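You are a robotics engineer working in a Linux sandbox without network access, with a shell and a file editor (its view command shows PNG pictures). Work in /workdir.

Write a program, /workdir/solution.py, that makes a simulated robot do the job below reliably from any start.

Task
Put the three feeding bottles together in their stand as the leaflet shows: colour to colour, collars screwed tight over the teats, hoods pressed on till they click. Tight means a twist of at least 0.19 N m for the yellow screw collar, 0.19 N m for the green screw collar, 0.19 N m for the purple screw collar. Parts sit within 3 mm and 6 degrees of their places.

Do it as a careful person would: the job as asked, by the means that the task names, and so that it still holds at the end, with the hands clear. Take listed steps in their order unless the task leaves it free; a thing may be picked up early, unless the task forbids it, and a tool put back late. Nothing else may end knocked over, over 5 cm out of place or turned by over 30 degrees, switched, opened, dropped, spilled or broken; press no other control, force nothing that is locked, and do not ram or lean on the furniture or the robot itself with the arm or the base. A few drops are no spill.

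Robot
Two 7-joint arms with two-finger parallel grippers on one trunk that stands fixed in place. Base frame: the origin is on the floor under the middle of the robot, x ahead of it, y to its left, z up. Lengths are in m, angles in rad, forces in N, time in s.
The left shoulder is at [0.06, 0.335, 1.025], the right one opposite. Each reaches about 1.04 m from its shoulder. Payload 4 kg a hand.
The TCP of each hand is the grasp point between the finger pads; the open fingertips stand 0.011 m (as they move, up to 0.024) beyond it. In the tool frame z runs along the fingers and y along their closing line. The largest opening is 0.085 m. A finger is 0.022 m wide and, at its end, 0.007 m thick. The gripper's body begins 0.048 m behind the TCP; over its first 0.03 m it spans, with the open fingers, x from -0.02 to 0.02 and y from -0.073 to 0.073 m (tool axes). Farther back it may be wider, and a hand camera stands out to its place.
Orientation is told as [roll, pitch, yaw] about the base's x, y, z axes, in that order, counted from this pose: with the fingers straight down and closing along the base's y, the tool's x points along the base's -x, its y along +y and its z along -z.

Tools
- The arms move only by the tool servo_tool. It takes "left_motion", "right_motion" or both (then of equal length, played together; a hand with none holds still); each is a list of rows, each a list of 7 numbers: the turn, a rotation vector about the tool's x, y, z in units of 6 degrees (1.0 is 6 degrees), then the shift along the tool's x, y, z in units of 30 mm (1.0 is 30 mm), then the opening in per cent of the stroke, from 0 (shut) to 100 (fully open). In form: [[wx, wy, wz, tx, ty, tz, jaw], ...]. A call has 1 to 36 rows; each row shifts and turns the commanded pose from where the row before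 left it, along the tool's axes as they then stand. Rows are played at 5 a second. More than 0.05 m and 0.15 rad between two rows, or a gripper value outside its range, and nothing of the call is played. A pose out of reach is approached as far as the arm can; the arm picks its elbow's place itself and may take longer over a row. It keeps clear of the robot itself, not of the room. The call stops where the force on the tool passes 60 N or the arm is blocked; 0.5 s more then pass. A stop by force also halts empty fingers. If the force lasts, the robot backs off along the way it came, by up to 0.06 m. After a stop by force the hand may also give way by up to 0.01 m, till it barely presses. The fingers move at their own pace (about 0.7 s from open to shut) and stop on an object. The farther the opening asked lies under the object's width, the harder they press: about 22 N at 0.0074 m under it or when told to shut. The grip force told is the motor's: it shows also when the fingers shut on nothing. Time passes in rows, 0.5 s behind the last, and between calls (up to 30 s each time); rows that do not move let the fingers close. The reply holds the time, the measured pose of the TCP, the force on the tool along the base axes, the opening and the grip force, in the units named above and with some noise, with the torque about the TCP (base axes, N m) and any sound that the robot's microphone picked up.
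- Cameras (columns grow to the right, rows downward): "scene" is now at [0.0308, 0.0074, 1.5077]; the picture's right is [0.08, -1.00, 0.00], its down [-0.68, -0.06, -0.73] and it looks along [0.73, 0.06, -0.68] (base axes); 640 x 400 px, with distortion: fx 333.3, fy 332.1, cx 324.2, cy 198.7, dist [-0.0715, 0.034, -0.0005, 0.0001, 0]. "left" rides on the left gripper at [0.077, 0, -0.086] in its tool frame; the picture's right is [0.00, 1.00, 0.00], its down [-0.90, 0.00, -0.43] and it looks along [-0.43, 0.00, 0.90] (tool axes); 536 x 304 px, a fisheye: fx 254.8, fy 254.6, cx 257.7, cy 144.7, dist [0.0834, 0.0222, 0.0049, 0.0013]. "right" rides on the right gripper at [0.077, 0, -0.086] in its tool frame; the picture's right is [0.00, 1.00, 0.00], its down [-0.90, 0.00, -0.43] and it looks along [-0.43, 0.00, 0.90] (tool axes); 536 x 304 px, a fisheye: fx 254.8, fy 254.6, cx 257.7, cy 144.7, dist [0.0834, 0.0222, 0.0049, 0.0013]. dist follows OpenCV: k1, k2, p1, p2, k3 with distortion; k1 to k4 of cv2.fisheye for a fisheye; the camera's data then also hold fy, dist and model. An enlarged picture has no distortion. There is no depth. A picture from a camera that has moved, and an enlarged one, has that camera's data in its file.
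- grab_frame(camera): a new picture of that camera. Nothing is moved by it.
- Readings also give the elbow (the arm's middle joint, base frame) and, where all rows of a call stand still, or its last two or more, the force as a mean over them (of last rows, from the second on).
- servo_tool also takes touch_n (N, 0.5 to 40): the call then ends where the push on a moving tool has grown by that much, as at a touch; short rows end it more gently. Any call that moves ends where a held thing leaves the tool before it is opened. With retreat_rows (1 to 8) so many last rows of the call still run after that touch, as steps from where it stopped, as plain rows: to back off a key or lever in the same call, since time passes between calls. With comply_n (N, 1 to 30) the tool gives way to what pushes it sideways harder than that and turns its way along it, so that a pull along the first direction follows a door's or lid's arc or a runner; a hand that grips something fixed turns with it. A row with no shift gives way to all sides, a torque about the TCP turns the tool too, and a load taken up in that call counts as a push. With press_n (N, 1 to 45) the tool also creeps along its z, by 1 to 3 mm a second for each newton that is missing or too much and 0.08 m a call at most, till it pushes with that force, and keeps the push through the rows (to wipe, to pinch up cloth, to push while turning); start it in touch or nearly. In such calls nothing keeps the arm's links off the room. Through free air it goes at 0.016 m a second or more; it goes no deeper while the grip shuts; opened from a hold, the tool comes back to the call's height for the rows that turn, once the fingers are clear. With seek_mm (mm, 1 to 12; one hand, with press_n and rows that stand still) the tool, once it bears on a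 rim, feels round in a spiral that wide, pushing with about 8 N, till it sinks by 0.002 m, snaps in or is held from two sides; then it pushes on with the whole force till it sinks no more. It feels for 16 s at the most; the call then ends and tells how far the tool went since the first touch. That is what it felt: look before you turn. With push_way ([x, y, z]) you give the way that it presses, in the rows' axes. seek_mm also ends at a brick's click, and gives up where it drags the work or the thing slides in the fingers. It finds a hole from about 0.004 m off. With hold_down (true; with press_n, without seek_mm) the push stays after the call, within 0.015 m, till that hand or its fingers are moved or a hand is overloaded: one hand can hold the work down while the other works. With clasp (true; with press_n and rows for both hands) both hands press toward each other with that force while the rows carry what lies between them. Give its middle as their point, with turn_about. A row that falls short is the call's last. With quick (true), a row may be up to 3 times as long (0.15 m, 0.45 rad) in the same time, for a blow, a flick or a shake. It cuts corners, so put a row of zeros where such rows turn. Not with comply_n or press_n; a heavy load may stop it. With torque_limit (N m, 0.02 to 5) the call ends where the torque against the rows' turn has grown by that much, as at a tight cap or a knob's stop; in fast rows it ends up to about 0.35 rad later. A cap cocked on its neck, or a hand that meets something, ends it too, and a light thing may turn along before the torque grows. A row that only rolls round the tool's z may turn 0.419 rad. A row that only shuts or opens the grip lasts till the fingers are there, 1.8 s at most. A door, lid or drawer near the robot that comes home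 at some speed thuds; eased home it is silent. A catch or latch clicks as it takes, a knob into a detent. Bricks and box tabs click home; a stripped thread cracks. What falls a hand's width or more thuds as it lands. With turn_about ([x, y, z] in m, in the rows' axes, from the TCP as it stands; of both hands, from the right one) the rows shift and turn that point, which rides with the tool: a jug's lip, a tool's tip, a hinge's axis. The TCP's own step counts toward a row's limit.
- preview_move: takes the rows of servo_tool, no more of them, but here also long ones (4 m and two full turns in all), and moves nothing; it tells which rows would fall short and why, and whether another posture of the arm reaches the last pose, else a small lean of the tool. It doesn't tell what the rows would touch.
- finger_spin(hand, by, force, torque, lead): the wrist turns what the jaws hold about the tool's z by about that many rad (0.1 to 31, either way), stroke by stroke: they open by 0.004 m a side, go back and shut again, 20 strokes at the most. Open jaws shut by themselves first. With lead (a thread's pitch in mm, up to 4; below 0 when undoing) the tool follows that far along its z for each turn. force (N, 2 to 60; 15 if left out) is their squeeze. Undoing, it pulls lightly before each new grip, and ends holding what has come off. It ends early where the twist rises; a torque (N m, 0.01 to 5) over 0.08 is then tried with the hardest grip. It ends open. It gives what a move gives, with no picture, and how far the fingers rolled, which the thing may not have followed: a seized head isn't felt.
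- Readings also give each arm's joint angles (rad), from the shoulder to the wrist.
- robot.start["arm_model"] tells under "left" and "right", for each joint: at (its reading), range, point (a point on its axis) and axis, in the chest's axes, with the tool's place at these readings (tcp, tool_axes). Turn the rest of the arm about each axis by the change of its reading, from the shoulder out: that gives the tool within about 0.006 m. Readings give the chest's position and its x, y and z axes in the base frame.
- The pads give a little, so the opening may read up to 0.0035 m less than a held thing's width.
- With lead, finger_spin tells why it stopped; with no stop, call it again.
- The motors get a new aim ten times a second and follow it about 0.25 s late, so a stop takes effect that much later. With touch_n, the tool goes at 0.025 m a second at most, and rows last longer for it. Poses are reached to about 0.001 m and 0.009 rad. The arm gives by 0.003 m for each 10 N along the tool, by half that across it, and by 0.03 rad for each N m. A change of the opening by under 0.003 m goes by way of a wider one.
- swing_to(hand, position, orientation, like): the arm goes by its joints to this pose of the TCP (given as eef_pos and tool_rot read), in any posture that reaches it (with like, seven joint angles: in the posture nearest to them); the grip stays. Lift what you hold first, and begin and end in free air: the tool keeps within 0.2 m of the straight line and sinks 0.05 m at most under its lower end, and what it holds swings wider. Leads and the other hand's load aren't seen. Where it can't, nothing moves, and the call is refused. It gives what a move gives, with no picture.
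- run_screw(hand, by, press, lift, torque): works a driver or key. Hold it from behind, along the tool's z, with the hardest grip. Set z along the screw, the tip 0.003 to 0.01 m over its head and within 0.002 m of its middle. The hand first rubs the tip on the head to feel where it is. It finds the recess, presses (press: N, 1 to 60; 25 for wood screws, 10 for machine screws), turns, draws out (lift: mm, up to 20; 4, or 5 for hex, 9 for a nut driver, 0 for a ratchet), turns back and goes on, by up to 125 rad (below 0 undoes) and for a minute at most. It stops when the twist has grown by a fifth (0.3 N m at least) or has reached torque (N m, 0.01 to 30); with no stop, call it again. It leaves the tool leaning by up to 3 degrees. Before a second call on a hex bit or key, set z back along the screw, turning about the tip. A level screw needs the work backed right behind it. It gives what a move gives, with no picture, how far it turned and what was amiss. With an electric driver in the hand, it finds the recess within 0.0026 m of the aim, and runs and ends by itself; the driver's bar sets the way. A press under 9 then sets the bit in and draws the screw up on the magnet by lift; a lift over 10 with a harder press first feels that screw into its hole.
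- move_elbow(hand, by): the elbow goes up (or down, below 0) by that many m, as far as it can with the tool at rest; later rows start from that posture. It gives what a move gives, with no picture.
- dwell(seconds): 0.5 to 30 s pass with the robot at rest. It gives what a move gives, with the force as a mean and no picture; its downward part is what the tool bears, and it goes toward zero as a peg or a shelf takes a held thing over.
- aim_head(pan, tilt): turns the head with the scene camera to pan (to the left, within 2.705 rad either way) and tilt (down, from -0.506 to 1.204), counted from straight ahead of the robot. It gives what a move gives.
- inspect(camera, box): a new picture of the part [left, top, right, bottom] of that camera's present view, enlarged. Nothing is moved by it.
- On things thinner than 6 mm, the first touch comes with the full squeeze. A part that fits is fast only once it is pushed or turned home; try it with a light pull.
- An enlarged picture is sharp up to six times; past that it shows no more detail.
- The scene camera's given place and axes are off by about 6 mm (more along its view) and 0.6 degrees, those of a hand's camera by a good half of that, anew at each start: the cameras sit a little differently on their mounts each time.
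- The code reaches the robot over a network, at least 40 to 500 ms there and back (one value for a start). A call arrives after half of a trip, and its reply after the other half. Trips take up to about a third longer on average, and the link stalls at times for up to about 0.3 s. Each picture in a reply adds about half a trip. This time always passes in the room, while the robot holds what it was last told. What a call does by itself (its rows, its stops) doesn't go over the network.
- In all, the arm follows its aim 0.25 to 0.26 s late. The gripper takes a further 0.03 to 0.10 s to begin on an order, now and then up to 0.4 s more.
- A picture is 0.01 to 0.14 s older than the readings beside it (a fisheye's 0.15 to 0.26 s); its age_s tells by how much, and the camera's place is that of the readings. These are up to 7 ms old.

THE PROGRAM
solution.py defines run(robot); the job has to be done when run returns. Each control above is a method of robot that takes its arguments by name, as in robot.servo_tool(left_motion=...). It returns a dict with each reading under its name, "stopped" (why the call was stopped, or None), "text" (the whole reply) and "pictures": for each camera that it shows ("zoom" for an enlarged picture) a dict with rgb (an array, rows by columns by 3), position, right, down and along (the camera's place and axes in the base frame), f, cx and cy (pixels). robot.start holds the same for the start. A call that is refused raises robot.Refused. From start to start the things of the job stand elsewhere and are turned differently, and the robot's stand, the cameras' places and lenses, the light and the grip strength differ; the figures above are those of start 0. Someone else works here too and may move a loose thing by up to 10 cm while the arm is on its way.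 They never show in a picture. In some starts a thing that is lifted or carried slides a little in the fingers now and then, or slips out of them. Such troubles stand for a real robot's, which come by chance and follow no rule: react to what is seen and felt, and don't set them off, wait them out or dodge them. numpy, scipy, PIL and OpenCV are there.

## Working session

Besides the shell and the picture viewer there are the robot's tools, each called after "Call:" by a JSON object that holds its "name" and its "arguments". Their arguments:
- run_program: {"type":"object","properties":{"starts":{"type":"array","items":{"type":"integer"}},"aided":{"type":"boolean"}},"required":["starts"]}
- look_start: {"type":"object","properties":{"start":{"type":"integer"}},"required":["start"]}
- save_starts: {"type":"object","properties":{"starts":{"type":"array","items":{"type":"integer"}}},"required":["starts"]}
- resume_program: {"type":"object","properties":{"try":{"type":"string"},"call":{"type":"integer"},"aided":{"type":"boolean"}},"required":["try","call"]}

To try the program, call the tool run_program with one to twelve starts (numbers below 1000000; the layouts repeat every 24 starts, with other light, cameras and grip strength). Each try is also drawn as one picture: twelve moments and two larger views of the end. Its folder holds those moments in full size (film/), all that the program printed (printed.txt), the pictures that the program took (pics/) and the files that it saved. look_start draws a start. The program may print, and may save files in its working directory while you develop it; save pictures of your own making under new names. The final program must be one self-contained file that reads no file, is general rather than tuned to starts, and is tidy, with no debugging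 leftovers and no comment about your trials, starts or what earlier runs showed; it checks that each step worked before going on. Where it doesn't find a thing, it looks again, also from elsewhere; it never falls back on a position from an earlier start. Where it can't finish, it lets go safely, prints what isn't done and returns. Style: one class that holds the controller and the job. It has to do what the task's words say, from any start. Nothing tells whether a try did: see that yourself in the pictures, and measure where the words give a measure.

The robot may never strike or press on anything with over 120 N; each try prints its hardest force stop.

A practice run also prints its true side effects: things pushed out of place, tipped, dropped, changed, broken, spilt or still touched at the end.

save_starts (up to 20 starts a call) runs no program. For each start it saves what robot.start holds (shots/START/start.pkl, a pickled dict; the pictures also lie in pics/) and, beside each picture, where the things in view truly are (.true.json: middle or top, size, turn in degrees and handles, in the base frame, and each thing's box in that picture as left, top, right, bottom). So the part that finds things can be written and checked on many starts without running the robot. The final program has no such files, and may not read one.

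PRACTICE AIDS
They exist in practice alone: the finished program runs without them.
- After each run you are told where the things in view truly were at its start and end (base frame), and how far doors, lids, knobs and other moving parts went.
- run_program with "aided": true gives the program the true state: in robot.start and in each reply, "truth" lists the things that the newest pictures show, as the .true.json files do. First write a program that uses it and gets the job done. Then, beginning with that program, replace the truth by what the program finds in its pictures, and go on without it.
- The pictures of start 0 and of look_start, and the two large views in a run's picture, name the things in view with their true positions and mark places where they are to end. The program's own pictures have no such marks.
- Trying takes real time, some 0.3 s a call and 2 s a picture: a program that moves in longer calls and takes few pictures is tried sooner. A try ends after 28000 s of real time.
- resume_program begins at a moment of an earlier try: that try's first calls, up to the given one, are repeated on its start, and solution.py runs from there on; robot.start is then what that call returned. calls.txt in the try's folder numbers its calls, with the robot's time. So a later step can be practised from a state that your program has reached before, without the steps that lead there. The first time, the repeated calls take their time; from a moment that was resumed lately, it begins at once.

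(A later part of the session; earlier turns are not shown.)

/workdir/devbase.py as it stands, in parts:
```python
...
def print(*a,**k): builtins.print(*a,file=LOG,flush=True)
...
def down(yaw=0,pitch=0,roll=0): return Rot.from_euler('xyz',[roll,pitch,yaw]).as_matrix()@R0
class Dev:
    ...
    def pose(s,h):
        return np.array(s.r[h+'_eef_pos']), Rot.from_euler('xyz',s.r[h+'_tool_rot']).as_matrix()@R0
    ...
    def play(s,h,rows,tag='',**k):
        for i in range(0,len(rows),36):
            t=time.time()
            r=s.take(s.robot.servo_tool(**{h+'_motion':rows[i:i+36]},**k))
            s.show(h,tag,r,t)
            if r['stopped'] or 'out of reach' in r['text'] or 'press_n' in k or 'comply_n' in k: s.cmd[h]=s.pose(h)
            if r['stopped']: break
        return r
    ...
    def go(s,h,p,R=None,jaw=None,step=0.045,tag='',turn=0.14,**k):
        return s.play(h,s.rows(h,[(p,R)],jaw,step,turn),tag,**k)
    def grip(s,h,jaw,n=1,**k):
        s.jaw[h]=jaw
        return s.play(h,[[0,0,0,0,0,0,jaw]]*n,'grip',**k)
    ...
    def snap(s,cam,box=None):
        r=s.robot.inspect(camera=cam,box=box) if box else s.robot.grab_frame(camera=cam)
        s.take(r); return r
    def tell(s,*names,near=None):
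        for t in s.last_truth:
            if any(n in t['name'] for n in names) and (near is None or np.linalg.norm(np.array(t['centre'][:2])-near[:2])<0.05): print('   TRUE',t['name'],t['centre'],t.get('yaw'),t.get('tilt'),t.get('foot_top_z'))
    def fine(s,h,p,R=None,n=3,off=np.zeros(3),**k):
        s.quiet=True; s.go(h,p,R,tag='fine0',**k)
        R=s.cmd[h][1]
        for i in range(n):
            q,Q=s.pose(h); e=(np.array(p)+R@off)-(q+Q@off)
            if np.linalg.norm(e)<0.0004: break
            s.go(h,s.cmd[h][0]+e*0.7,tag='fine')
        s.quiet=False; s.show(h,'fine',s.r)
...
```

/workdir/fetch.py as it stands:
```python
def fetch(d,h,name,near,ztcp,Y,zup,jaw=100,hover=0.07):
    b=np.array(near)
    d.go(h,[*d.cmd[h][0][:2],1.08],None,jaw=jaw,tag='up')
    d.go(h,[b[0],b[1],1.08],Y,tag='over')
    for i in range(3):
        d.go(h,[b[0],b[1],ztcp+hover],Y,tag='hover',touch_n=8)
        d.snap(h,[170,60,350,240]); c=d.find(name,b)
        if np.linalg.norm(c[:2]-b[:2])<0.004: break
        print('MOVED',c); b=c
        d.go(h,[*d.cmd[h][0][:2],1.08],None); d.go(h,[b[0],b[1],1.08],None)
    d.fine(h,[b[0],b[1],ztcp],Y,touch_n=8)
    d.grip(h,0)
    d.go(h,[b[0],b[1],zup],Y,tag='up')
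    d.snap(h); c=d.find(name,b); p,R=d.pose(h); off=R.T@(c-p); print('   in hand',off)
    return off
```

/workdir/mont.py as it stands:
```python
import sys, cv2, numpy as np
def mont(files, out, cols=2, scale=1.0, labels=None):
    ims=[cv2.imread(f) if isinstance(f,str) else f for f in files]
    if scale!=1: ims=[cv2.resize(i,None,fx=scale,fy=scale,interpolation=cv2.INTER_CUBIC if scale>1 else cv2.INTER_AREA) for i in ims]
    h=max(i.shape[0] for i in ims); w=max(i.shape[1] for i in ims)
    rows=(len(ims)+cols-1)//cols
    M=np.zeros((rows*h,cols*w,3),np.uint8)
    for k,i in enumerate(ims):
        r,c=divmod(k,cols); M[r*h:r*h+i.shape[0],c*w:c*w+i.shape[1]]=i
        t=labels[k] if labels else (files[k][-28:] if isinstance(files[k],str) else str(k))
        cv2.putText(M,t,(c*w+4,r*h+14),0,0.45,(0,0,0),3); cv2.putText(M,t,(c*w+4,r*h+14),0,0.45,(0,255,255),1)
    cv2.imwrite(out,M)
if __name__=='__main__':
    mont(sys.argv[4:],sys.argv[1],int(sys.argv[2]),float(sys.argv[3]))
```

```bash
cd /workdir; cat > exp7.py <<'E'
def run(robot):
    d=Dev(robot); L='left'; R='right'; d.jaw[L]=0
    Y=down(0.3); H=np.array([0.5225,0.028])
    d.go(L,d.cmd[L][0]+[0,0,0.008])
    d.grip(L,85)
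    d.go(L,[*H,1.07],Y,tag='up'); d.cmd[L]=d.pose(L)
    off=fetch(d,L,'teat',[0.529,0.273],0.935,Y,1.07,jaw=70)
    d.go(L,[*H,1.07])
    d.fine(L,[*H,1.055],Y,off=off*[1,1,0]+[0,0,0.03])
    p=d.cmd[L][0]
    d.go(L,[p[0],p[1],1.025],Y,tag='in',touch_n=3,step=0.003)
    d.grip(L,85)
    d.go(L,[*H,1.10],Y,tag='up')
    d.snap(L,[170,60,350,240]); d.tell('teat','green feed',near=H)
    d.go(L,[0.42,0.3,1.12],Y)
    Y=down(-0.3)
    off=fetch(d,R,'green screw',[0.514,-0.166],0.927,Y,1.095)
    d.go(R,[*H,1.095],Y)
    d.snap(R); d.tell('screw','teat','green feed',near=H)
    d.fine(R,[*H,1.06],Y,off=off*[1,1,0]+[0,0,0.02],touch_n=4)
    d.snap(R); d.tell('screw','teat','green feed',near=H)
    p=d.cmd[R][0]
    d.go(R,[p[0],p[1],1.015],Y,tag='in',touch_n=4,step=0.003)
    d.snap(R); d.tell('screw','teat','green feed','stand',near=H)
    d.snap(R,[170,100,350,280])
    d.play(R,[[0,0,0,0,0,0,0]]*5,'press',press_n=8)
    d.snap(R); d.tell('screw','teat','green feed','stand',near=H)
    for i in range(10):
        r=d.play(R,[[0,0,1.25,0,0,0,0]]*4,'turn',press_n=8,torque_limit=0.3)
        d.snap(R); d.tell('screw','green feed',near=H)
        if 'out of reach' in r['text']: break
E
cat devbase.py fetch.py exp7.py > solution.py
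```

```text
(no output)
```

Call:
{"name": "resume_program", "arguments": {"try": "009_start8", "call": 45, "aided": true}}

```text
start 8: the program ran to its end; ended at 110 s after 63 calls; force stops 0; side effects: fb green collar is still touched; picture: runs/010_start8/film.png
truly, at the start (base frame, m): bottle stand middle [0.523, 0.028, 0.915], turned -89.0 degrees; yellow feeding bottle middle [0.684, 0.381, 0.954], turned 83.0 degrees; wide teat middle [0.48, 0.548, 0.922], turned 33.0 degrees; green feeding bottle middle [0.604, 0.311, 0.958], turned -107.0 degrees; wide teat middle [0.506, 0.399, 0.926], turned -139.0 degrees; purple feeding bottle middle [0.602, 0.418, 0.958], turned -70.0 degrees; wide teat middle [0.529, 0.273, 0.926], turned 8.0 degrees; yellow screw collar middle [0.53, -0.344, 0.914], turned 81.0 degrees; yellow bottle hood middle [0.637, 0.015, 0.923], turned -40.0 degrees; green screw collar middle [0.514, -0.166, 0.914], turned -90.0 degrees; green bottle hood middle [0.591, -0.242, 0.927], turned -105.0 degrees; purple screw collar middle [0.514, -0.252, 0.914], turned -90.0 degrees; purple bottle hood middle [0.602, -0.338, 0.927], turned -90.0 degrees; collar tray middle [0.558, -0.252, 0.906], turned -90.0 degrees; bottle tray middle [0.558, 0.332, 0.906], turned -90.0 degrees; squeezed orange peel middle [0.735, -0.2, 0.913], turned -90.0 degrees
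truly, at the end (base frame, m): bottle stand middle [0.523, 0.028, 0.915], turned -89.0 degrees; yellow feeding bottle middle [0.684, 0.381, 0.954], turned 83.0 degrees; wide teat middle [0.48, 0.548, 0.922], turned 33.0 degrees; green feeding bottle middle [0.523, 0.028, 0.962], turned -113.0 degrees; wide teat middle [0.506, 0.399, 0.926], turned -139.0 degrees; purple feeding bottle middle [0.602, 0.418, 0.958], turned -70.0 degrees; wide teat middle [0.523, 0.028, 1.034], turned -2.0 degrees; yellow screw collar middle [0.529, -0.351, 0.914], turned 81.0 degrees; yellow bottle hood middle [0.637, 0.015, 0.923], turned -40.0 degrees; green screw collar middle [0.523, 0.029, 1.016], turned -32.0 degrees; green bottle hood middle [0.59, -0.249, 0.927], turned -104.0 degrees; purple screw collar middle [0.513, -0.259, 0.914], turned -90.0 degrees; purple bottle hood middle [0.601, -0.345, 0.927], turned -90.0 degrees; probe thermometer middle [0.736, 0.046, 0.908], turned -84.0 degrees; probe thermometer power button middle [0.727, 0.128, 0.917], slid to -0.0 (shut 0.0, open 0.002); bottle tray middle [0.558, 0.332, 0.906], turned -90.0 degrees
truly, parts that move: probe thermometer power button slides from 0 (shut) to 2 (open) mm: -0 at the start, -0 to -0 on the way, -0 at the end
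```

```bash
cd /workdir; R=$(ls -d runs/* | tail -1); grep -vE "(left|right) (up|over|hover)" $R/log.txt;  tail -26 $R/calls.txt | tr '\n' ';'
```

```text
[44.7] left  [0.5229, 0.0287, 0.9915] [-0.002, 0.0, 0.302] F [-1.1, -0.1, 0.6] T [-0.06, 0.05, 0.04] o 0.0558 g 30.6 j7 2.122  [] 
[45.7] left grip [0.5229, 0.0288, 0.9913] [-0.002, 0.0, 0.302] F [0.5, 0.2, -0.6] T [0.03, -0.03, 0.02] o 0.0723 g 0.1 j7 2.122  [] 
[59.1] left fine [0.5286, 0.2728, 0.935] [0.005, -0.005, 0.3] F [-0.8, -0.1, 0.0] T [-0.01, -0.01, 0.02] o 0.0593 g 0.2 j7 2.567  [] 
[60.7] left grip [0.5292, 0.2737, 0.9352] [0.005, -0.005, 0.3] F [-0.7, -0.3, 0.7] T [-0.01, -0.05, -0.03] o 0.0318 g 30.2 j7 2.569  [] 
   in hand [0.     0.0001 0.009 ]
[63.9] left  [0.5228, 0.0271, 1.0682] [0.007, -0.005, 0.303] F [-0.1, -0.3, -0.9] T [-0.03, 0.05, 0.0] o 0.0318 g 30.4 j7 2.135  [] 
[67.0] left fine [0.5217, 0.0277, 1.0559] [0.003, -0.005, 0.302] F [-0.1, 0.5, -0.5] T [0.01, -0.03, 0.0] o 0.0318 g 30.6 j7 2.131  [] 
[68.8] left in [0.5226, 0.0279, 1.0433] [0.003, -0.005, 0.302] F [0.0, -0.4, 1.1] T [0.05, -0.03, -0.02] o 0.0318 g 30.7 j7 2.128 stopped in row 6 (left hand): the force on the tool changed by as much as was asked; the c [] 
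[70.0] left grip [0.5226, 0.0279, 1.0431] [0.003, -0.005, 0.302] F [-0.6, -0.5, 0.1] T [-0.01, -0.01, -0.04] o 0.0728 g 0.1 j7 2.128  [] 
   TRUE green feeding bottle [0.523, 0.029, 0.962] -107.0 0 [0.908, 1.016]
   TRUE wide teat [0.522, 0.028, 1.034] 8.0 0 [1.012, 1.056]
[73.2] left  [0.4196, 0.3003, 1.1201] [-0.005, 0.0, 0.304] F [0.1, -0.4, -0.1] T [-0.01, -0.01, 0.0] o 0.0728 g 0.0 j7 2.724  [] 
[82.6] right fine [0.5137, -0.166, 0.9268] [0.0, -0.002, -0.302] F [-0.4, 0.9, -0.3] T [-0.01, -0.04, 0.01] o 0.085 g 0.0 j7 2.255  [] 
[84.3] right grip [0.5151, -0.164, 0.9311] [0.009, 0.0, -0.298] F [-0.5, 1.0, 6.6] T [0.11, 0.06, -0.05] o 0.0557 g 30.7 j7 2.267  [] 
   in hand [-0.0003 -0.0003  0.0168]
[87.3] right  [0.5235, 0.0284, 1.0948] [0.0, 0.002, -0.3] F [0.8, -0.8, 0.3] T [0.02, 0.04, 0.02] o 0.0557 g 30.2 j7 2.049  [] 
   TRUE green feeding bottle [0.523, 0.029, 0.962] -107.0 0 [0.908, 1.016]
   TRUE wide teat [0.522, 0.028, 1.034] 8.0 0 [1.012, 1.056]
   TRUE green screw collar [0.524, 0.029, 1.078] -91.0 0 [1.067, 1.089]
[90.9] right fine [0.5229, 0.0281, 1.0601] [0.002, 0.004, -0.299] F [-0.2, -0.1, -0.4] T [0.0, -0.01, 0.02] o 0.0557 g 30.5 j7 2.028  [] 
   TRUE green feeding bottle [0.523, 0.029, 0.962] -107.0 0 [0.908, 1.016]
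   TRUE wide teat [0.522, 0.028, 1.034] 8.0 0 [1.012, 1.056]
   TRUE green screw collar [0.524, 0.028, 1.044] -91.0 0 [1.033, 1.054]
[93.6] right in [0.522, 0.0276, 1.035] [0.003, 0.004, -0.299] F [0.4, -0.2, 0.8] T [0.06, -0.03, 0.01] o 0.0557 g 30.4 j7 2.014 stopped in row 10 (right hand): the force on the tool changed by as much as was asked; the [] 
   TRUE bottle stand [0.523, 0.028, 0.915] -89.0 0 [0.9, 0.93]
   TRUE green feeding bottle [0.522, 0.027, 0.962] -107.0 0 [0.908, 1.016]
   TRUE wide teat [0.523, 0.027, 1.034] 4.0 0 [1.012, 1.056]
   TRUE green screw collar [0.523, 0.027, 1.018] -91.0 0 [1.008, 1.029]
[95.4] right press [0.5218, 0.0276, 1.0348] [0.005, 0.0, -0.3] F [-0.8, -1.5, 8.5] T [-0.04, 0.02, -0.01] o 0.0557 g 30.9 j7 2.012  [] 
   TRUE bottle stand [0.523, 0.028, 0.915] -89.0 0 [0.9, 0.93]
   TRUE green feeding bottle [0.522, 0.027, 0.962] -107.0 0 [0.908, 1.016]
   TRUE wide teat [0.523, 0.027, 1.034] 4.0 0 [1.012, 1.056]
   TRUE green screw collar [0.522, 0.027, 1.018] -91.0 0 [1.007, 1.029]
[96.9] right turn [0.5223, 0.0283, 1.0345] [0.003, -0.003, -0.82] F [-1.1, -0.9, 9.1] T [-0.05, 0.03, 0.03] o 0.0557 g 30.9 j7 1.527  [] 
   TRUE green feeding bottle [0.523, 0.028, 0.962] -108.0 0 [0.908, 1.016]
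   TRUE green screw collar [0.523, 0.028, 1.018] -121.0 0 [1.007, 1.029]
[98.3] right turn [0.5225, 0.0282, 1.0342] [0.007, 0.0, -1.346] F [-0.3, 0.1, 6.1] T [0.1, -0.01, 0.01] o 0.0557 g 30.8 j7 1.042  [] 
   TRUE green feeding bottle [0.522, 0.028, 0.962] -108.0 0 [0.908, 1.016]
   TRUE green screw collar [0.523, 0.028, 1.018] -151.0 0 [1.007, 1.028]
[99.8] right turn [0.5226, 0.0281, 1.034] [0.007, 0.004, -1.869] F [0.7, 0.3, 7.5] T [-0.01, -0.07, 0.0] o 0.0557 g 30.6 j7 0.557  [] 
   TRUE green feeding bottle [0.522, 0.028, 0.962] -109.0 0 [0.908, 1.016]
   TRUE green screw collar [0.522, 0.028, 1.017] 179.0 0 [1.007, 1.028]
[101.3] right turn [0.523, 0.0282, 1.0339] [0.005, 0.002, -2.395] F [0.5, -1.7, 7.1] T [-0.17, -0.11, 0.0] o 0.0557 g 30.4 j7 0.07  [] 
   TRUE green feeding bottle [0.522, 0.028, 0.962] -109.0 0 [0.908, 1.016]
   TRUE green screw collar [0.523, 0.028, 1.017] 149.0 0 [1.007, 1.028]
[102.7] right turn [0.5229, 0.0278, 1.0336] [0.002, 0.005, -2.915] F [-0.4, -1.3, 8.9] T [-0.22, 0.01, 0.0] o 0.0557 g 30.5 j7 -0.412  [] 
   TRUE green feeding bottle [0.522, 0.028, 0.962] -110.0 0 [0.908, 1.016]
   TRUE green screw collar [0.522, 0.028, 1.017] 119.0 0 [1.006, 1.028]
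[104.2] right turn [0.5225, 0.0278, 1.0334] [0.0, 0.006, 2.845] F [-0.1, -0.7, 7.9] T [-0.14, 0.07, 0.0] o 0.0557 g 30.1 j7 -0.897  [] 
   TRUE green feeding bottle [0.522, 0.028, 0.962] -111.0 0 [0.908, 1.016]
   TRUE green screw collar [0.522, 0.028, 1.017] 89.0 0 [1.006, 1.027]
[105.7] right turn [0.522, 0.0277, 1.033] [-0.004, 0.002, 2.316] F [-0.5, -0.7, 7.7] T [-0.1, 0.17, 0.02] o 0.0557 g 30.7 j7 -1.386  [] 
   TRUE green feeding bottle [0.522, 0.028, 0.962] -111.0 0 [0.908, 1.016]
   TRUE green screw collar [0.522, 0.028, 1.016] 58.0 0 [1.006, 1.027]
[107.1] right turn [0.5218, 0.0277, 1.0327] [-0.003, -0.003, 1.792] F [-0.4, -1.8, 7.3] T [-0.06, 0.15, 0.05] o 0.0557 g 30.8 j7 -1.869  [] 
   TRUE green feeding bottle [0.522, 0.028, 0.962] -112.0 0 [0.908, 1.016]
   TRUE green screw collar [0.522, 0.028, 1.016] 28.0 0 [1.005, 1.027]
[108.6] right turn [0.5222, 0.028, 1.0323] [0.0, -0.003, 1.274] F [-1.8, -0.5, 7.6] T [0.06, 0.06, 0.0] o 0.0557 g 30.3 j7 -2.349  [] 
   TRUE green feeding bottle [0.523, 0.028, 0.962] -112.0 0 [0.908, 1.016]
   TRUE green screw collar [0.523, 0.029, 1.016] -1.0 0 [1.005, 1.027]
[110.0] right turn [0.5222, 0.028, 1.032] [0.002, -0.004, 0.747] F [0.1, 1.5, 6.9] T [0.08, 0.02, 0.04] o 0.0557 g 30.7 j7 -2.836  [] 
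   TRUE green feeding bottle [0.523, 0.028, 0.962] -113.0 0 [0.908, 1.016]
   TRUE green screw collar [0.523, 0.029, 1.016] -32.0 0 [1.005, 1.026]
83 91.0 s grab_frame;84 93.6 s servo_tool;85 93.7 s grab_frame;86 93.8 s inspect;87 95.4 s servo_tool;88 95.5 s grab_frame;89 96.9 s servo_tool;90 96.9 s grab_frame;91 98.3 s servo_tool;92 98.4 s grab_frame;93 99.8 s servo_tool;94 99.8 s grab_frame;95 101.3 s servo_tool;96 101.3 s grab_frame;97 102.7 s servo_tool;98 102.8 s grab_frame;99 104.2 s servo_tool;100 104.2 s grab_frame;101 105.7 s servo_tool;102 105.7 s grab_frame;103 107.1 s servo_tool;104 107.2 s grab_frame;105 108.6 s servo_tool;106 108.7 s grab_frame;107 110.0 s servo_tool;108 110.1 s grab_frame;
```

```bash
cd /workdir; cat > exp8.py <<'E'
def run(robot):
    d=Dev(robot); L='left'; R='right'; d.jaw[R]=0
    H=np.array([0.5225,0.028])
    p=d.cmd[R][0]
    d.grip(R,85)
    d.go(R,[*H,1.03],down(2.3)); d.go(R,[*H,1.03],down(-2.3));  d.go(R,[*H,1.027],down(-0.3))
    d.fine(R,[*H,1.027],down(-0.3))
    d.grip(R,0)
    d.snap(R); d.tell('screw','green feed',near=H)
    d.play(R,[[0,0,0,0,0,0,0]]*5,'press',press_n=30)
    for i in range(20):
        r=d.play(R,[[0,0,0.8,0,0,0,0]]*3+[[0,0,0,0,0,0,0]]*3,'turn',press_n=30)
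        d.snap(R); d.tell('screw','green feed','stand',near=H)
        if 'out of reach' in r['text'] or r['right_torque'][2]>0.33: break
E
cat devbase.py fetch.py exp8.py > solution.py
```

```text
(no output)
```

Call:
{"name": "resume_program", "arguments": {"try": "010_start8", "call": 107, "aided": true}}

```text
start 8: the program ran to its end; ended at 166 s after 51 calls; force stops 0; side effects: fb green bottle is still touched; fb green collar is still touched; fb purple teat is still touched; picture: runs/011_start8/film.png
truly, at the start (base frame, m): bottle stand middle [0.523, 0.028, 0.915], turned -89.0 degrees; yellow feeding bottle middle [0.684, 0.381, 0.954], turned 83.0 degrees; wide teat middle [0.48, 0.548, 0.922], turned 33.0 degrees; green feeding bottle middle [0.604, 0.311, 0.958], turned -107.0 degrees; wide teat middle [0.506, 0.399, 0.926], turned -139.0 degrees; purple feeding bottle middle [0.602, 0.418, 0.958], turned -70.0 degrees; wide teat middle [0.529, 0.273, 0.926], turned 8.0 degrees; yellow screw collar middle [0.53, -0.344, 0.914], turned 81.0 degrees; yellow bottle hood middle [0.637, 0.015, 0.923], turned -40.0 degrees; green screw collar middle [0.514, -0.166, 0.914], turned -90.0 degrees; green bottle hood middle [0.591, -0.242, 0.927], turned -105.0 degrees; purple screw collar middle [0.514, -0.252, 0.914], turned -90.0 degrees; purple bottle hood middle [0.602, -0.338, 0.927], turned -90.0 degrees; collar tray middle [0.558, -0.252, 0.906], turned -90.0 degrees; bottle tray middle [0.558, 0.332, 0.906], turned -90.0 degrees; squeezed orange peel middle [0.735, -0.2, 0.913], turned -90.0 degrees
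truly, at the end (base frame, m): bottle stand middle [0.523, 0.028, 0.915], turned -89.0 degrees; yellow feeding bottle middle [0.684, 0.381, 0.954], turned 83.0 degrees; wide teat middle [0.48, 0.548, 0.922], turned 33.0 degrees; green feeding bottle middle [0.524, 0.028, 0.962], turned 52.0 degrees; wide teat middle [0.506, 0.399, 0.926], turned -139.0 degrees; purple feeding bottle middle [0.602, 0.418, 0.958], turned -70.0 degrees; wide teat middle [0.523, 0.027, 1.034], turned 151.0 degrees; yellow screw collar middle [0.53, -0.344, 0.914], turned 81.0 degrees; yellow bottle hood middle [0.637, 0.015, 0.923], turned -40.0 degrees; green screw collar middle [0.523, 0.028, 1.015], turned 43.0 degrees; green bottle hood middle [0.591, -0.242, 0.927], turned -105.0 degrees; purple screw collar middle [0.514, -0.252, 0.914], turned -90.0 degrees; purple bottle hood middle [0.602, -0.338, 0.927], turned -90.0 degrees; probe thermometer middle [0.736, 0.046, 0.908], turned -84.0 degrees; bottle tray middle [0.558, 0.332, 0.906], turned -90.0 degrees; collar tray middle [0.558, -0.252, 0.906], turned -90.0 degrees
truly, parts that move: probe thermometer power button slides from 0 (shut) to 2 (open) mm: -0 at the start, -0 to -0 on the way, -0 at the end
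```

```bash
cd /workdir; R=$(ls -d runs/* | tail -1); python3 - <<E
import re
out=[]
for l in open('$R/log.txt'):
    l=l.rstrip()
    if 'TRUE' in l:
        m=re.match(r'\s*TRUE (.*?) \[(.*?)\] (\S+) (\S+)',l); out[-1]+=' |'+m[1].split()[-1][:3]+' '+m[3]+(' '+m[2] if 'stand' in l else '')
    else: out.append(l[:-4])
print('\n'.join(out))
E
tail -3 $R/calls.txt | tr '\n' ';'
```

```text
[112.6] right grip [0.5229, 0.0282, 1.029] [0.0, -0.004, 0.751] F [-0.4, -0.3, 1.1] T [0.03, 0.0, 0.0] o 0.073 g 0.1 j7 -2.831
[115.6] right  [0.5222, 0.0279, 1.0251] [0.006, -0.002, 2.301] F [0.8, -0.8, 0.5] T [-0.01, -0.02, 0.03] o 0.073 g 0.0 j7 -1.403
[118.7] right  [0.5223, 0.0277, 1.0243] [0.004, -0.003, -2.3] F [0.1, 0.4, -0.2] T [0.01, -0.01, -0.04] o 0.073 g 0.0 j7 0.145
[122.3] right  [0.5221, 0.0282, 1.022] [-0.002, 0.003, -0.298] F [0.3, 0.4, 0.3] T [-0.02, 0.01, 0.01] o 0.073 g 0.0 j7 1.993
[125.4] right fine [0.5223, 0.028, 1.0271] [-0.002, 0.004, -0.3] F [1.0, 0.1, -0.2] T [0.02, -0.01, -0.01] o 0.073 g 0.1 j7 1.993
[127.0] right grip [0.5223, 0.0281, 1.0273] [-0.002, 0.004, -0.3] F [-0.2, -0.2, -0.6] T [-0.01, 0.03, -0.01] o 0.0552 g 30.9 j7 1.993 |bot -113.0 |col -30.0
[128.7] right press [0.5228, 0.0287, 1.0215] [0.01, -0.009, -0.302] F [-0.9, -0.8, 22.2] T [-0.09, 0.05, -0.03] o 0.0549 g 30.9 j7 1.984
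[130.5] right turn [0.5234, 0.0289, 1.0112] [0.011, -0.01, -0.553] F [-2.5, -1.9, 24.4] T [-0.11, 0.1, 0.02] o 0.0542 g 29.7 j7 1.749 |sta -89.0 0.523, 0.028, 0.915 |bot -113.0 |col -43.0
[132.3] right turn [0.523, 0.029, 1.0076] [0.015, -0.005, -0.805] F [-3.0, -3.9, 29.4] T [-0.13, 0.05, 0.1] o 0.055 g 29.4 j7 1.517 |sta -89.0 0.523, 0.028, 0.915 |bot -116.0 |col -57.0
[134.2] right turn [0.5229, 0.0283, 1.0073] [0.014, -0.011, -1.054] F [-2.8, -4.0, 29.5] T [-0.45, 0.07, 0.19] o 0.055 g 29.6 j7 1.285 |sta -89.0 0.523, 0.028, 0.915 |bot -121.0 |col -72.0
[136.1] right turn [0.523, 0.0281, 1.0073] [0.016, -0.005, -1.309] F [-2.6, -2.6, 29.2] T [-0.3, 0.18, 0.09] o 0.055 g 29.2 j7 1.054 |sta -89.0 0.523, 0.028, 0.915 |bot -123.0 |col -87.0
[137.9] right turn [0.5231, 0.028, 1.0071] [0.016, 0.002, -1.558] F [-3.1, -1.9, 29.7] T [-0.34, 0.24, 0.12] o 0.055 g 28.8 j7 0.826 |sta -89.0 0.523, 0.028, 0.915 |bot -130.0 |col -101.0
[139.8] right turn [0.5228, 0.0282, 1.0071] [0.012, 0.004, -1.804] F [-4.9, -4.1, 31.0] T [-0.35, 0.21, 0.11] o 0.055 g 29.3 j7 0.6 |sta -89.0 0.523, 0.028, 0.915 |bot -142.0 |col -116.0
[141.7] right turn [0.523, 0.028, 1.0071] [0.01, 0.009, -2.061] F [-1.7, -2.6, 29.6] T [-0.42, 0.2, 0.12] o 0.055 g 29.0 j7 0.367 |sta -89.0 0.523, 0.028, 0.915 |bot -155.0 |col -130.0
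[143.5] right turn [0.5226, 0.0284, 1.0071] [0.008, 0.009, -2.305] F [-4.4, -3.7, 30.4] T [-0.38, 0.26, 0.11] o 0.055 g 29.7 j7 0.141 |sta -89.0 0.523, 0.028, 0.915 |bot -168.0 |col -144.0
[145.4] right turn [0.523, 0.0283, 1.0071] [0.007, 0.01, -2.561] F [-3.5, -2.9, 30.2] T [-0.28, 0.15, 0.15] o 0.055 g 28.9 j7 -0.091 |sta -89.0 0.523, 0.028, 0.915 |bot 179.0 |col -159.0
[147.3] right turn [0.5227, 0.0285, 1.0071] [0.003, 0.014, -2.81] F [-3.5, -1.7, 29.6] T [-0.36, 0.22, 0.11] o 0.055 g 28.8 j7 -0.319 |sta -89.0 0.523, 0.028, 0.915 |bot 166.0 |col -173.0
[149.1] right turn [0.5229, 0.0282, 1.0071] [0.002, 0.016, -3.061] F [-2.2, -2.0, 30.5] T [-0.39, 0.22, 0.12] o 0.055 g 29.4 j7 -0.552 |sta -89.0 0.523, 0.028, 0.915 |bot 153.0 |col 173.0
[151.0] right turn [0.5229, 0.0285, 1.0071] [-0.002, 0.014, 2.969] F [-3.0, -1.4, 29.5] T [-0.49, 0.25, 0.13] o 0.0546 g 29.5 j7 -0.782 |sta -89.0 0.523, 0.028, 0.915 |bot 141.0 |col 158.0
[152.9] right turn [0.5232, 0.0282, 1.0071] [-0.003, 0.014, 2.718] F [-3.6, -2.2, 31.1] T [-0.45, 0.29, 0.13] o 0.0546 g 28.9 j7 -1.012 |sta -89.0 0.523, 0.028, 0.915 |bot 130.0 |col 144.0
[154.7] right turn [0.5231, 0.0282, 1.0071] [-0.005, 0.01, 2.464] F [-2.5, -1.5, 29.7] T [-0.47, 0.3, 0.04] o 0.0546 g 28.1 j7 -1.243 |sta -89.0 0.523, 0.028, 0.915 |bot 126.0 |col 130.0
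[156.6] right turn [0.5231, 0.0281, 1.0071] [-0.003, 0.011, 2.215] F [-2.3, -2.7, 29.4] T [-0.48, 0.3, 0.1] o 0.0546 g 29.2 j7 -1.473 |sta -89.0 0.523, 0.028, 0.915 |bot 119.0 |col 115.0
[158.4] right turn [0.5233, 0.0281, 1.0071] [-0.005, 0.005, 1.964] F [-1.5, -1.4, 29.6] T [-0.51, 0.28, 0.1] o 0.0546 g 29.2 j7 -1.702 |sta -89.0 0.523, 0.028, 0.915 |bot 106.0 |col 101.0
[160.3] right turn [0.5234, 0.0284, 1.007] [-0.002, 0.004, 1.715] F [-2.0, -1.7, 30.6] T [-0.45, 0.4, 0.12] o 0.0546 g 28.7 j7 -1.929 |sta -89.0 0.523, 0.028, 0.915 |bot 93.0 |col 87.0
[162.2] right turn [0.5233, 0.028, 1.0071] [-0.003, 0.0, 1.462] F [-1.6, -1.3, 30.1] T [-0.47, 0.45, 0.09] o 0.0546 g 29.4 j7 -2.157 |sta -89.0 0.523, 0.028, 0.915 |bot 80.0 |col 72.0
[164.0] right turn [0.5232, 0.0279, 1.007] [-0.004, -0.002, 1.209] F [-2.4, -2.6, 31.1] T [-0.33, 0.57, 0.11] o 0.0546 g 29.0 j7 -2.391 |sta -89.0 0.523, 0.028, 0.915 |bot 66.0 |col 58.0
[165.9] right turn [0.5236, 0.0281, 1.007] [-0.002, -0.002, 0.956] F [-1.5, -1.6, 29.2] T [-0.19, 0.47, 0.08] o 0.0546 g 28.9 j7 -2.621 |sta -89.0 0.523, 0.028, 0.915 |bot 52.0 |col 43.0
156 164.1 s grab_frame;157 165.9 s servo_tool;158 165.9 s grab_frame;
```

```bash
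cd /workdir; cat > exp9.py <<'E'
def run(robot):
    d=Dev(robot); L='left'; R='right'; d.jaw[R]=0
    H=np.array([0.5225,0.028])
    d.grip(R,85)
    d.go(R,[*H,1.10],None); d.cmd[R]=d.pose(R)
    d.go(R,[*H,1.10],down(2.3));d.go(R,[*H,1.10],down(np.pi))
    d.go(L,[0.42,0.2,1.12],down(1.6),jaw=80); d.go(L,[0.40,0.15,1.12],down(np.pi))
    print(d.r['left_joint angles'],d.r['left_elbow'])
    P=down(np.pi,np.radians(78)); z=P[:,2]
    g=np.array([*H,0.970])-0.006*z
    d.go(L,[0.40,0.05,1.05],down(np.pi,0.8))
    print(d.r['left_joint angles'],d.r['left_elbow'])
    d.go(L,g-0.08*z,P)
    print(d.r['left_joint angles'],d.r['left_elbow'])
    d.snap(L); d.snap(R); d.snap('scene'); d.snap('scene',[380,30,600,230])
    d.fine(L,g-0.04*z,P)
    d.fine(L,g,P,touch_n=5)
    d.grip(L,0)
    d.snap(L); d.tell('screw','green feed','stand',near=H)
    d.fine(R,[*H,1.027],down(np.pi+0.5),touch_n=5)
    d.grip(R,0)
    d.snap(R); d.snap(L); d.snap('scene',[380,30,600,230]); d.tell('screw','green feed','stand',near=H)
    for i in range(14):
        r=d.play(R,[[0,0,0.8,0,0,0,0]]+[[0,0,0,0,0,0,0]]*3,'turn')
        print('   L',r['left_torque'],r['left_contact_force'])
        if i%3==2: d.snap(R); d.tell('screw','green feed','stand',near=H)
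        if 'out of reach' in r['text'] or r['right_torque'][2]>0.33: break
    d.snap(R); d.tell('screw','green feed','stand',near=H)
E
cat devbase.py fetch.py exp9.py > solution.py
```

```text
(no output)
```

Call:
{"name": "resume_program", "arguments": {"try": "010_start8", "call": 107, "aided": true}}

```text
start 8: the program ran to its end; ended at 165 s after 49 calls; force stops 0; side effects: fb green bottle is still touched; fb green collar is still touched; picture: runs/012_start8/film.png
truly, at the start (base frame, m): bottle stand middle [0.523, 0.028, 0.915], turned -89.0 degrees; yellow feeding bottle middle [0.684, 0.381, 0.954], turned 83.0 degrees; wide teat middle [0.48, 0.548, 0.922], turned 33.0 degrees; green feeding bottle middle [0.604, 0.311, 0.958], turned -107.0 degrees; wide teat middle [0.506, 0.399, 0.926], turned -139.0 degrees; purple feeding bottle middle [0.602, 0.418, 0.958], turned -70.0 degrees; wide teat middle [0.529, 0.273, 0.926], turned 8.0 degrees; yellow screw collar middle [0.53, -0.344, 0.914], turned 81.0 degrees; yellow bottle hood middle [0.637, 0.015, 0.923], turned -40.0 degrees; green screw collar middle [0.514, -0.166, 0.914], turned -90.0 degrees; green bottle hood middle [0.591, -0.242, 0.927], turned -105.0 degrees; purple screw collar middle [0.514, -0.252, 0.914], turned -90.0 degrees; purple bottle hood middle [0.602, -0.338, 0.927], turned -90.0 degrees; collar tray middle [0.558, -0.252, 0.906], turned -90.0 degrees; bottle tray middle [0.558, 0.332, 0.906], turned -90.0 degrees; squeezed orange peel middle [0.735, -0.2, 0.913], turned -90.0 degrees
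truly, at the end (base frame, m): bottle stand middle [0.523, 0.028, 0.915], turned -89.0 degrees; yellow feeding bottle middle [0.684, 0.381, 0.954], turned 83.0 degrees; wide teat middle [0.48, 0.548, 0.922], turned 33.0 degrees; green feeding bottle middle [0.523, 0.028, 0.962], turned -114.0 degrees; wide teat middle [0.506, 0.399, 0.926], turned -139.0 degrees; purple feeding bottle middle [0.602, 0.418, 0.958], turned -70.0 degrees; wide teat middle [0.523, 0.027, 1.034], turned 0.0 degrees; yellow screw collar middle [0.53, -0.344, 0.914], turned 81.0 degrees; yellow bottle hood middle [0.637, 0.015, 0.923], turned -40.0 degrees; green screw collar middle [0.523, 0.027, 1.015], turned -98.0 degrees; green bottle hood middle [0.591, -0.242, 0.927], turned -105.0 degrees; purple screw collar middle [0.514, -0.252, 0.914], turned -90.0 degrees; purple bottle hood middle [0.602, -0.338, 0.927], turned -90.0 degrees; probe thermometer middle [0.736, 0.046, 0.908], turned -84.0 degrees; probe thermometer power button middle [0.727, 0.128, 0.917], slid to -0.0 (shut 0.0, open 0.002); collar tray middle [0.558, -0.252, 0.906], turned -90.0 degrees
truly, parts that move: probe thermometer power button slides from 0 (shut) to 2 (open) mm: -0 at the start, -0 to -0 on the way, -0 at the end; formula water dispenser amount dial turns from 0 (shut) to 110 (open) degrees: 0 at the start, 0 to 0 on the way, 0 at the end
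```

```bash
cd /workdir; cat > showlog.py <<'E'
import re,sys,glob
R=sorted(glob.glob('runs/*'))[-1]
out=[]
for l in open(R+'/log.txt'):
    l=l.rstrip()
    if 'TRUE' in l:
        m=re.match(r'\s*TRUE (.*?) \[(.*?)\] (\S+) (\S+)',l); out[-1]+=' |'+m[1].split()[-1][:3]+' '+m[2]+' y'+m[3]+' t'+m[4]
    elif l.startswith('   L'): out[-1]+=l
    else: out.append(l.replace(' []','').replace(', ',' '))
print('\n'.join(out))
print(open(R+'/calls.txt').read().split('\n')[-3:], [f.split('/')[-1] for f in sorted(glob.glob(R+'/pics/*.png'))])
E
python3 showlog.py
```

```text
[112.6] right grip [0.5229 0.0282 1.029] [0.0 -0.004 0.751] F [-0.4 -0.3 1.1] T [0.03 0.0 0.0] o 0.073 g 0.1 j7 -2.831 
[113.6] right  [0.5216 0.0271 1.0939] [-0.002 -0.004 0.751] F [1.5 0.0 -0.4] T [0.01 -0.01 0.02] o 0.073 g 0.1 j7 -2.871 
[116.5] right  [0.5234 0.0285 1.0997] [0.005 -0.005 2.3] F [0.6 1.5 -0.5] T [0.01 0.03 0.0] o 0.073 g 0.1 j7 -1.41 
[118.5] right  [0.524 0.0282 1.1007] [0.005 -0.005 3.141] F [-0.3 -0.7 0.5] T [0.01 0.02 0.01] o 0.073 g 0.1 j7 -0.614 
[121.0] left  [0.4201 0.2003 1.1204] [0.0 0.0 1.602] F [0.0 -0.7 1.3] T [0.02 -0.01 0.02] o 0.0677 g 0.1 j7 1.147 
[124.0] left  [0.3996 0.1498 1.12] [-0.003 -0.002 -3.138] F [-0.4 0.4 -0.8] T [0.01 -0.01 0.01] o 0.0677 g 0.1 j7 -0.518 
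[0.361 0.176 -0.154 1.428 0.03 1.543 -0.518] [0.1292 0.3062 1.4373]
[126.1] left  [0.4 0.0499 1.05] [0.003 0.799 -3.135] F [-0.4 0.0 0.1] T [0.02 0.0 0.0] o 0.0677 g 0.1 j7 -1.827 
[0.962 0.115 -0.229 2.058 1.03 0.923 -1.827] [0.093 0.2965 1.4429]
[128.0] left  [0.4389 0.0276 0.9879] [-0.001 1.36 -3.14] F [0.0 0.3 -0.7] T [0.01 0.02 -0.02] o 0.0677 g 0.0 j7 -2.941 
[1.276 0.646 -0.061 2.304 1.775 1.353 -2.941] [0.14 0.0901 1.3625]
[131.5] left fine [0.4776 0.029 0.9796] [-0.007 1.36 3.14] F [-0.6 0.3 0.5] T [-0.05 -0.01 -0.02] o 0.0677 g 0.0 j7 -2.946 
[135.9] left fine [0.5164 0.0277 0.9711] [-0.007 1.359 3.14] F [0.1 -0.1 1.6] T [0.04 0.01 0.01] o 0.0677 g 0.0 j7 -2.943 
[137.4] left grip [0.5163 0.0276 0.9712] [-0.005 1.359 3.135] F [-0.2 -0.4 0.0] T [-0.03 -0.01 0.03] o 0.0556 g 30.3 j7 -2.948  |sta 0.523, 0.028, 0.915 y-89.0 t0 |bot 0.523, 0.027, 0.962 y-114.0 t0 |col 0.523, 0.027, 1.016 y-31.0 t0
[143.2] right fine [0.5223 0.028 1.0276] [0.0 -0.004 -2.647] F [-0.1 0.3 0.0] T [0.0 0.01 0.0] o 0.073 g 0.0 j7 -0.145 
[144.9] right grip [0.5223 0.0276 1.0278] [0.004 -0.002 -2.649] F [1.8 -1.9 2.7] T [-0.06 -0.01 0.03] o 0.0552 g 30.8 j7 -0.147  |sta 0.523, 0.028, 0.915 y-89.0 t0 |bot 0.523, 0.028, 0.962 y-114.0 t0 |col 0.523, 0.028, 1.016 y-31.0 t0
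[146.6] right turn [0.5224 0.028 1.0278] [0.003 -0.005 -2.728] F [0.7 -1.7 0.9] T [-0.04 -0.04 0.03] o 0.0552 g 30.7 j7 -0.22    L [-0.09, -0.01, -0.02] [-1.2, 1.5, 0.1]
[147.9] right turn [0.5225 0.0276 1.0278] [0.003 -0.005 -2.808] F [1.2 -2.5 -1.6] T [0.0 -0.01 0.01] o 0.0552 g 30.3 j7 -0.293    L [-0.07, 0.0, 0.0] [0.1, 1.5, -0.2]
[149.3] right turn [0.5222 0.0278 1.0278] [0.005 -0.004 -2.897] F [1.4 -2.0 1.9] T [-0.02 -0.02 0.04] o 0.0552 g 30.9 j7 -0.377    L [-0.09, -0.05, -0.02] [-1.6, 1.6, 0.3] |sta 0.523, 0.028, 0.915 y-89.0 t0 |bot 0.523, 0.028, 0.962 y-114.0 t0 |col 0.523, 0.028, 1.016 y-45.0 t0
[150.8] right turn [0.5224 0.0276 1.0277] [0.003 -0.004 -2.981] F [0.3 -0.8 0.7] T [0.02 0.01 -0.04] o 0.0552 g 30.7 j7 -0.454    L [-0.06, -0.02, -0.03] [-1.3, 1.7, 0.1]
[152.1] right turn [0.5225 0.0279 1.0277] [0.005 -0.004 -3.063] F [0.6 -1.9 -0.1] T [0.0 -0.01 -0.03] o 0.0552 g 30.9 j7 -0.529    L [-0.09, -0.02, 0.0] [0.3, 1.5, 0.4]
[153.5] right turn [0.5227 0.0283 1.0276] [0.004 -0.005 3.136] F [-1.0 -2.6 -0.8] T [-0.01 0.03 0.05] o 0.0552 g 30.5 j7 -0.607    L [-0.07, 0.02, -0.01] [-0.5, 2.1, -0.1] |sta 0.523, 0.028, 0.915 y-89.0 t0 |bot 0.524, 0.028, 0.962 y-114.0 t0 |col 0.524, 0.028, 1.016 y-59.0 t0
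[154.9] right turn [0.5227 0.0279 1.0276] [0.003 -0.005 3.053] F [-0.7 -1.3 0.4] T [-0.03 -0.01 0.04] o 0.0552 g 30.6 j7 -0.674    L [-0.06, 0.02, -0.01] [-0.1, 1.5, -0.3]
[156.3] right turn [0.5223 0.0279 1.0276] [0.004 -0.004 2.966] F [0.9 -1.3 -0.4] T [0.0 -0.02 -0.01] o 0.0552 g 30.6 j7 -0.754    L [-0.09, -0.03, -0.02] [-0.8, 1.7, -0.1]
[157.7] right turn [0.5224 0.0279 1.0275] [0.001 -0.003 2.883] F [0.6 -1.7 -0.2] T [0.02 -0.03 0.04] o 0.0552 g 30.1 j7 -0.829    L [-0.02, -0.02, -0.02] [-0.4, 1.2, -0.3] |sta 0.523, 0.028, 0.915 y-89.0 t0 |bot 0.523, 0.028, 0.962 y-114.0 t0 |col 0.523, 0.028, 1.015 y-74.0 t0
[159.1] right turn [0.5221 0.028 1.0275] [0.002 -0.002 2.804] F [1.5 -1.4 -0.2] T [-0.02 -0.06 0.02] o 0.0552 g 30.2 j7 -0.906    L [-0.07, -0.06, -0.03] [-2.0, 1.7, 0.1]
[160.5] right turn [0.5224 0.0279 1.0275] [0.002 -0.003 2.719] F [1.5 -0.6 0.5] T [-0.01 0.0 0.01] o 0.0552 g 30.3 j7 -0.981    L [-0.06, -0.06, -0.02] [-1.0, -0.1, 0.4]
[161.9] right turn [0.5225 0.0278 1.0274] [0.0 -0.003 2.634] F [0.3 -0.7 0.2] T [0.02 -0.02 0.03] o 0.0552 g 30.1 j7 -1.059    L [0.04, -0.03, -0.02] [-0.6, -0.6, -0.2] |sta 0.523, 0.028, 0.915 y-89.0 t0 |bot 0.523, 0.028, 0.962 y-114.0 t0 |col 0.523, 0.027, 1.015 y-88.0 t0
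[163.3] right turn [0.5222 0.0281 1.0274] [0.0 -0.004 2.552] F [1.8 -1.2 0.2] T [-0.03 0.01 0.02] o 0.0552 g 30.5 j7 -1.136    L [-0.04, -0.04, -0.05] [-1.5, 0.8, 0.5]
[164.7] right turn [0.5224 0.0279 1.0273] [0.0 -0.003 2.466] F [1.2 0.2 -0.5] T [0.0 -0.01 0.04] o 0.0552 g 30.7 j7 -1.215    L [-0.03, -0.05, -0.01] [-0.4, -0.1, -0.3] |sta 0.523, 0.028, 0.915 y-89.0 t0 |bot 0.523, 0.028, 0.962 y-114.0 t0 |col 0.523, 0.028, 1.015 y-98.0 t0
['155 164.7 s servo_tool', '156 164.7 s grab_frame', ''] ['142_left.png', '143_right.png', '144_scene.png', '145_zoom.png', '156_left.png', '163_right.png', '164_left.png', '165_zoom.png', '169_right.png', '174_right.png', '178_right.png', '183_right.png', '186_right.png']
```

```bash
cd /workdir; R=$(ls -d runs/* | tail -1); python3 mont.py view/b.png 3 1 $R/pics/{142_left,143_right,156_left,163_right,164_left,186_right,144_scene,145_zoom,165_zoom}.png
```

```text
(no output)
```

View /workdir/view/b.png

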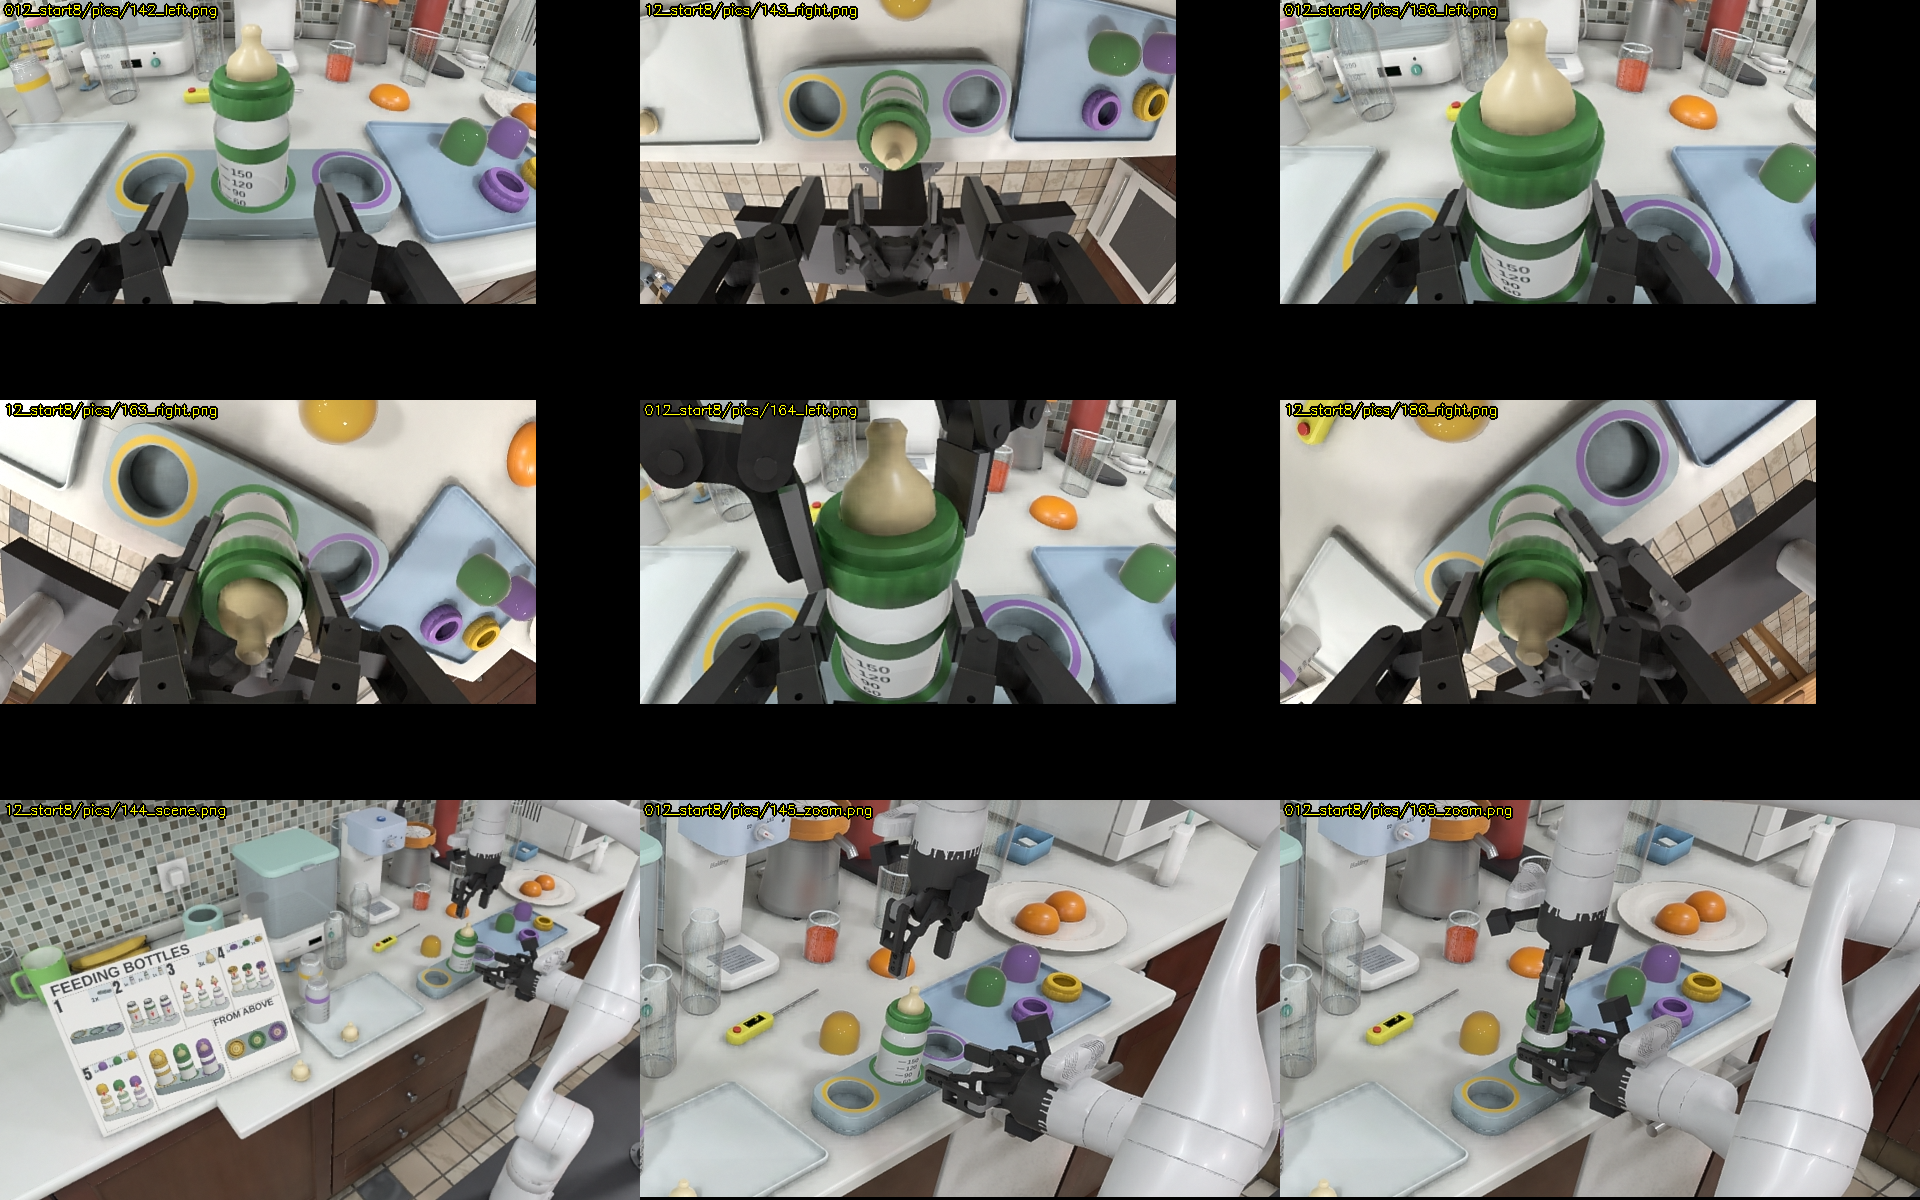

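```bash
cd /workdir; cat > exp10.py <<'E'
def run(robot):
    d=Dev(robot); L='left'; R='right'; d.jaw[R]=0; d.jaw[L]=0
    H=np.array([0.5225,0.028])
    for k in range(4):
        d.grip(R,80)
        d.go(R,d.cmd[R][0],down(np.pi+0.6))
        d.grip(R,0)
        for i in range(7):
            r=d.play(R,[[0,0,1.4,0,0,0,0]]+[[0,0,0,0,0,0,0]]*3,'turn')
            print('   L',r['left_torque'][2])
            if r['right_torque'][2]>0.3: break
        d.snap(R); d.tell('screw','green feed',near=H)
        if r['right_torque'][2]>0.3: break
    d.grip(R,80); d.go(R,[*H,1.10],None)
    d.grip(L,80); p,P=d.cmd[L]; d.go(L,p-0.08*P[:,2])
    d.snap(L,[168,0,348,230]); d.tell('screw','green feed',near=H)
    d.go(L,[0.40,0.05,1.05],down(np.pi,0.8)); d.go(L,[0.40,0.2,1.12],down(np.pi,0))
    off=fetch(d,R,'green bottle hood',[0.591,-0.242],0.932,down(np.pi),1.10,jaw=85)
    d.go(R,[*H,1.10])
    d.fine(R,[*H,1.075],None,off=off*[1,1,0]+[0,0,0.028],touch_n=4)
    d.snap(R); d.tell('hood','green feed',near=H)
    p=d.cmd[R][0]
    d.go(R,[p[0],p[1],1.03],None,tag='in',touch_n=4,step=0.003)
    d.snap(R); d.tell('hood','screw',near=H)
    p=d.cmd[R][0].copy()
    for i in range(10):
        p[2]-=0.002
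        r=d.go(R,p.copy())
        if 'click' in r['text']: break
    d.snap(R); d.tell('hood','screw',near=H)
E
cat devbase.py fetch.py exp10.py > solution.py
```

```text
(no output)
```

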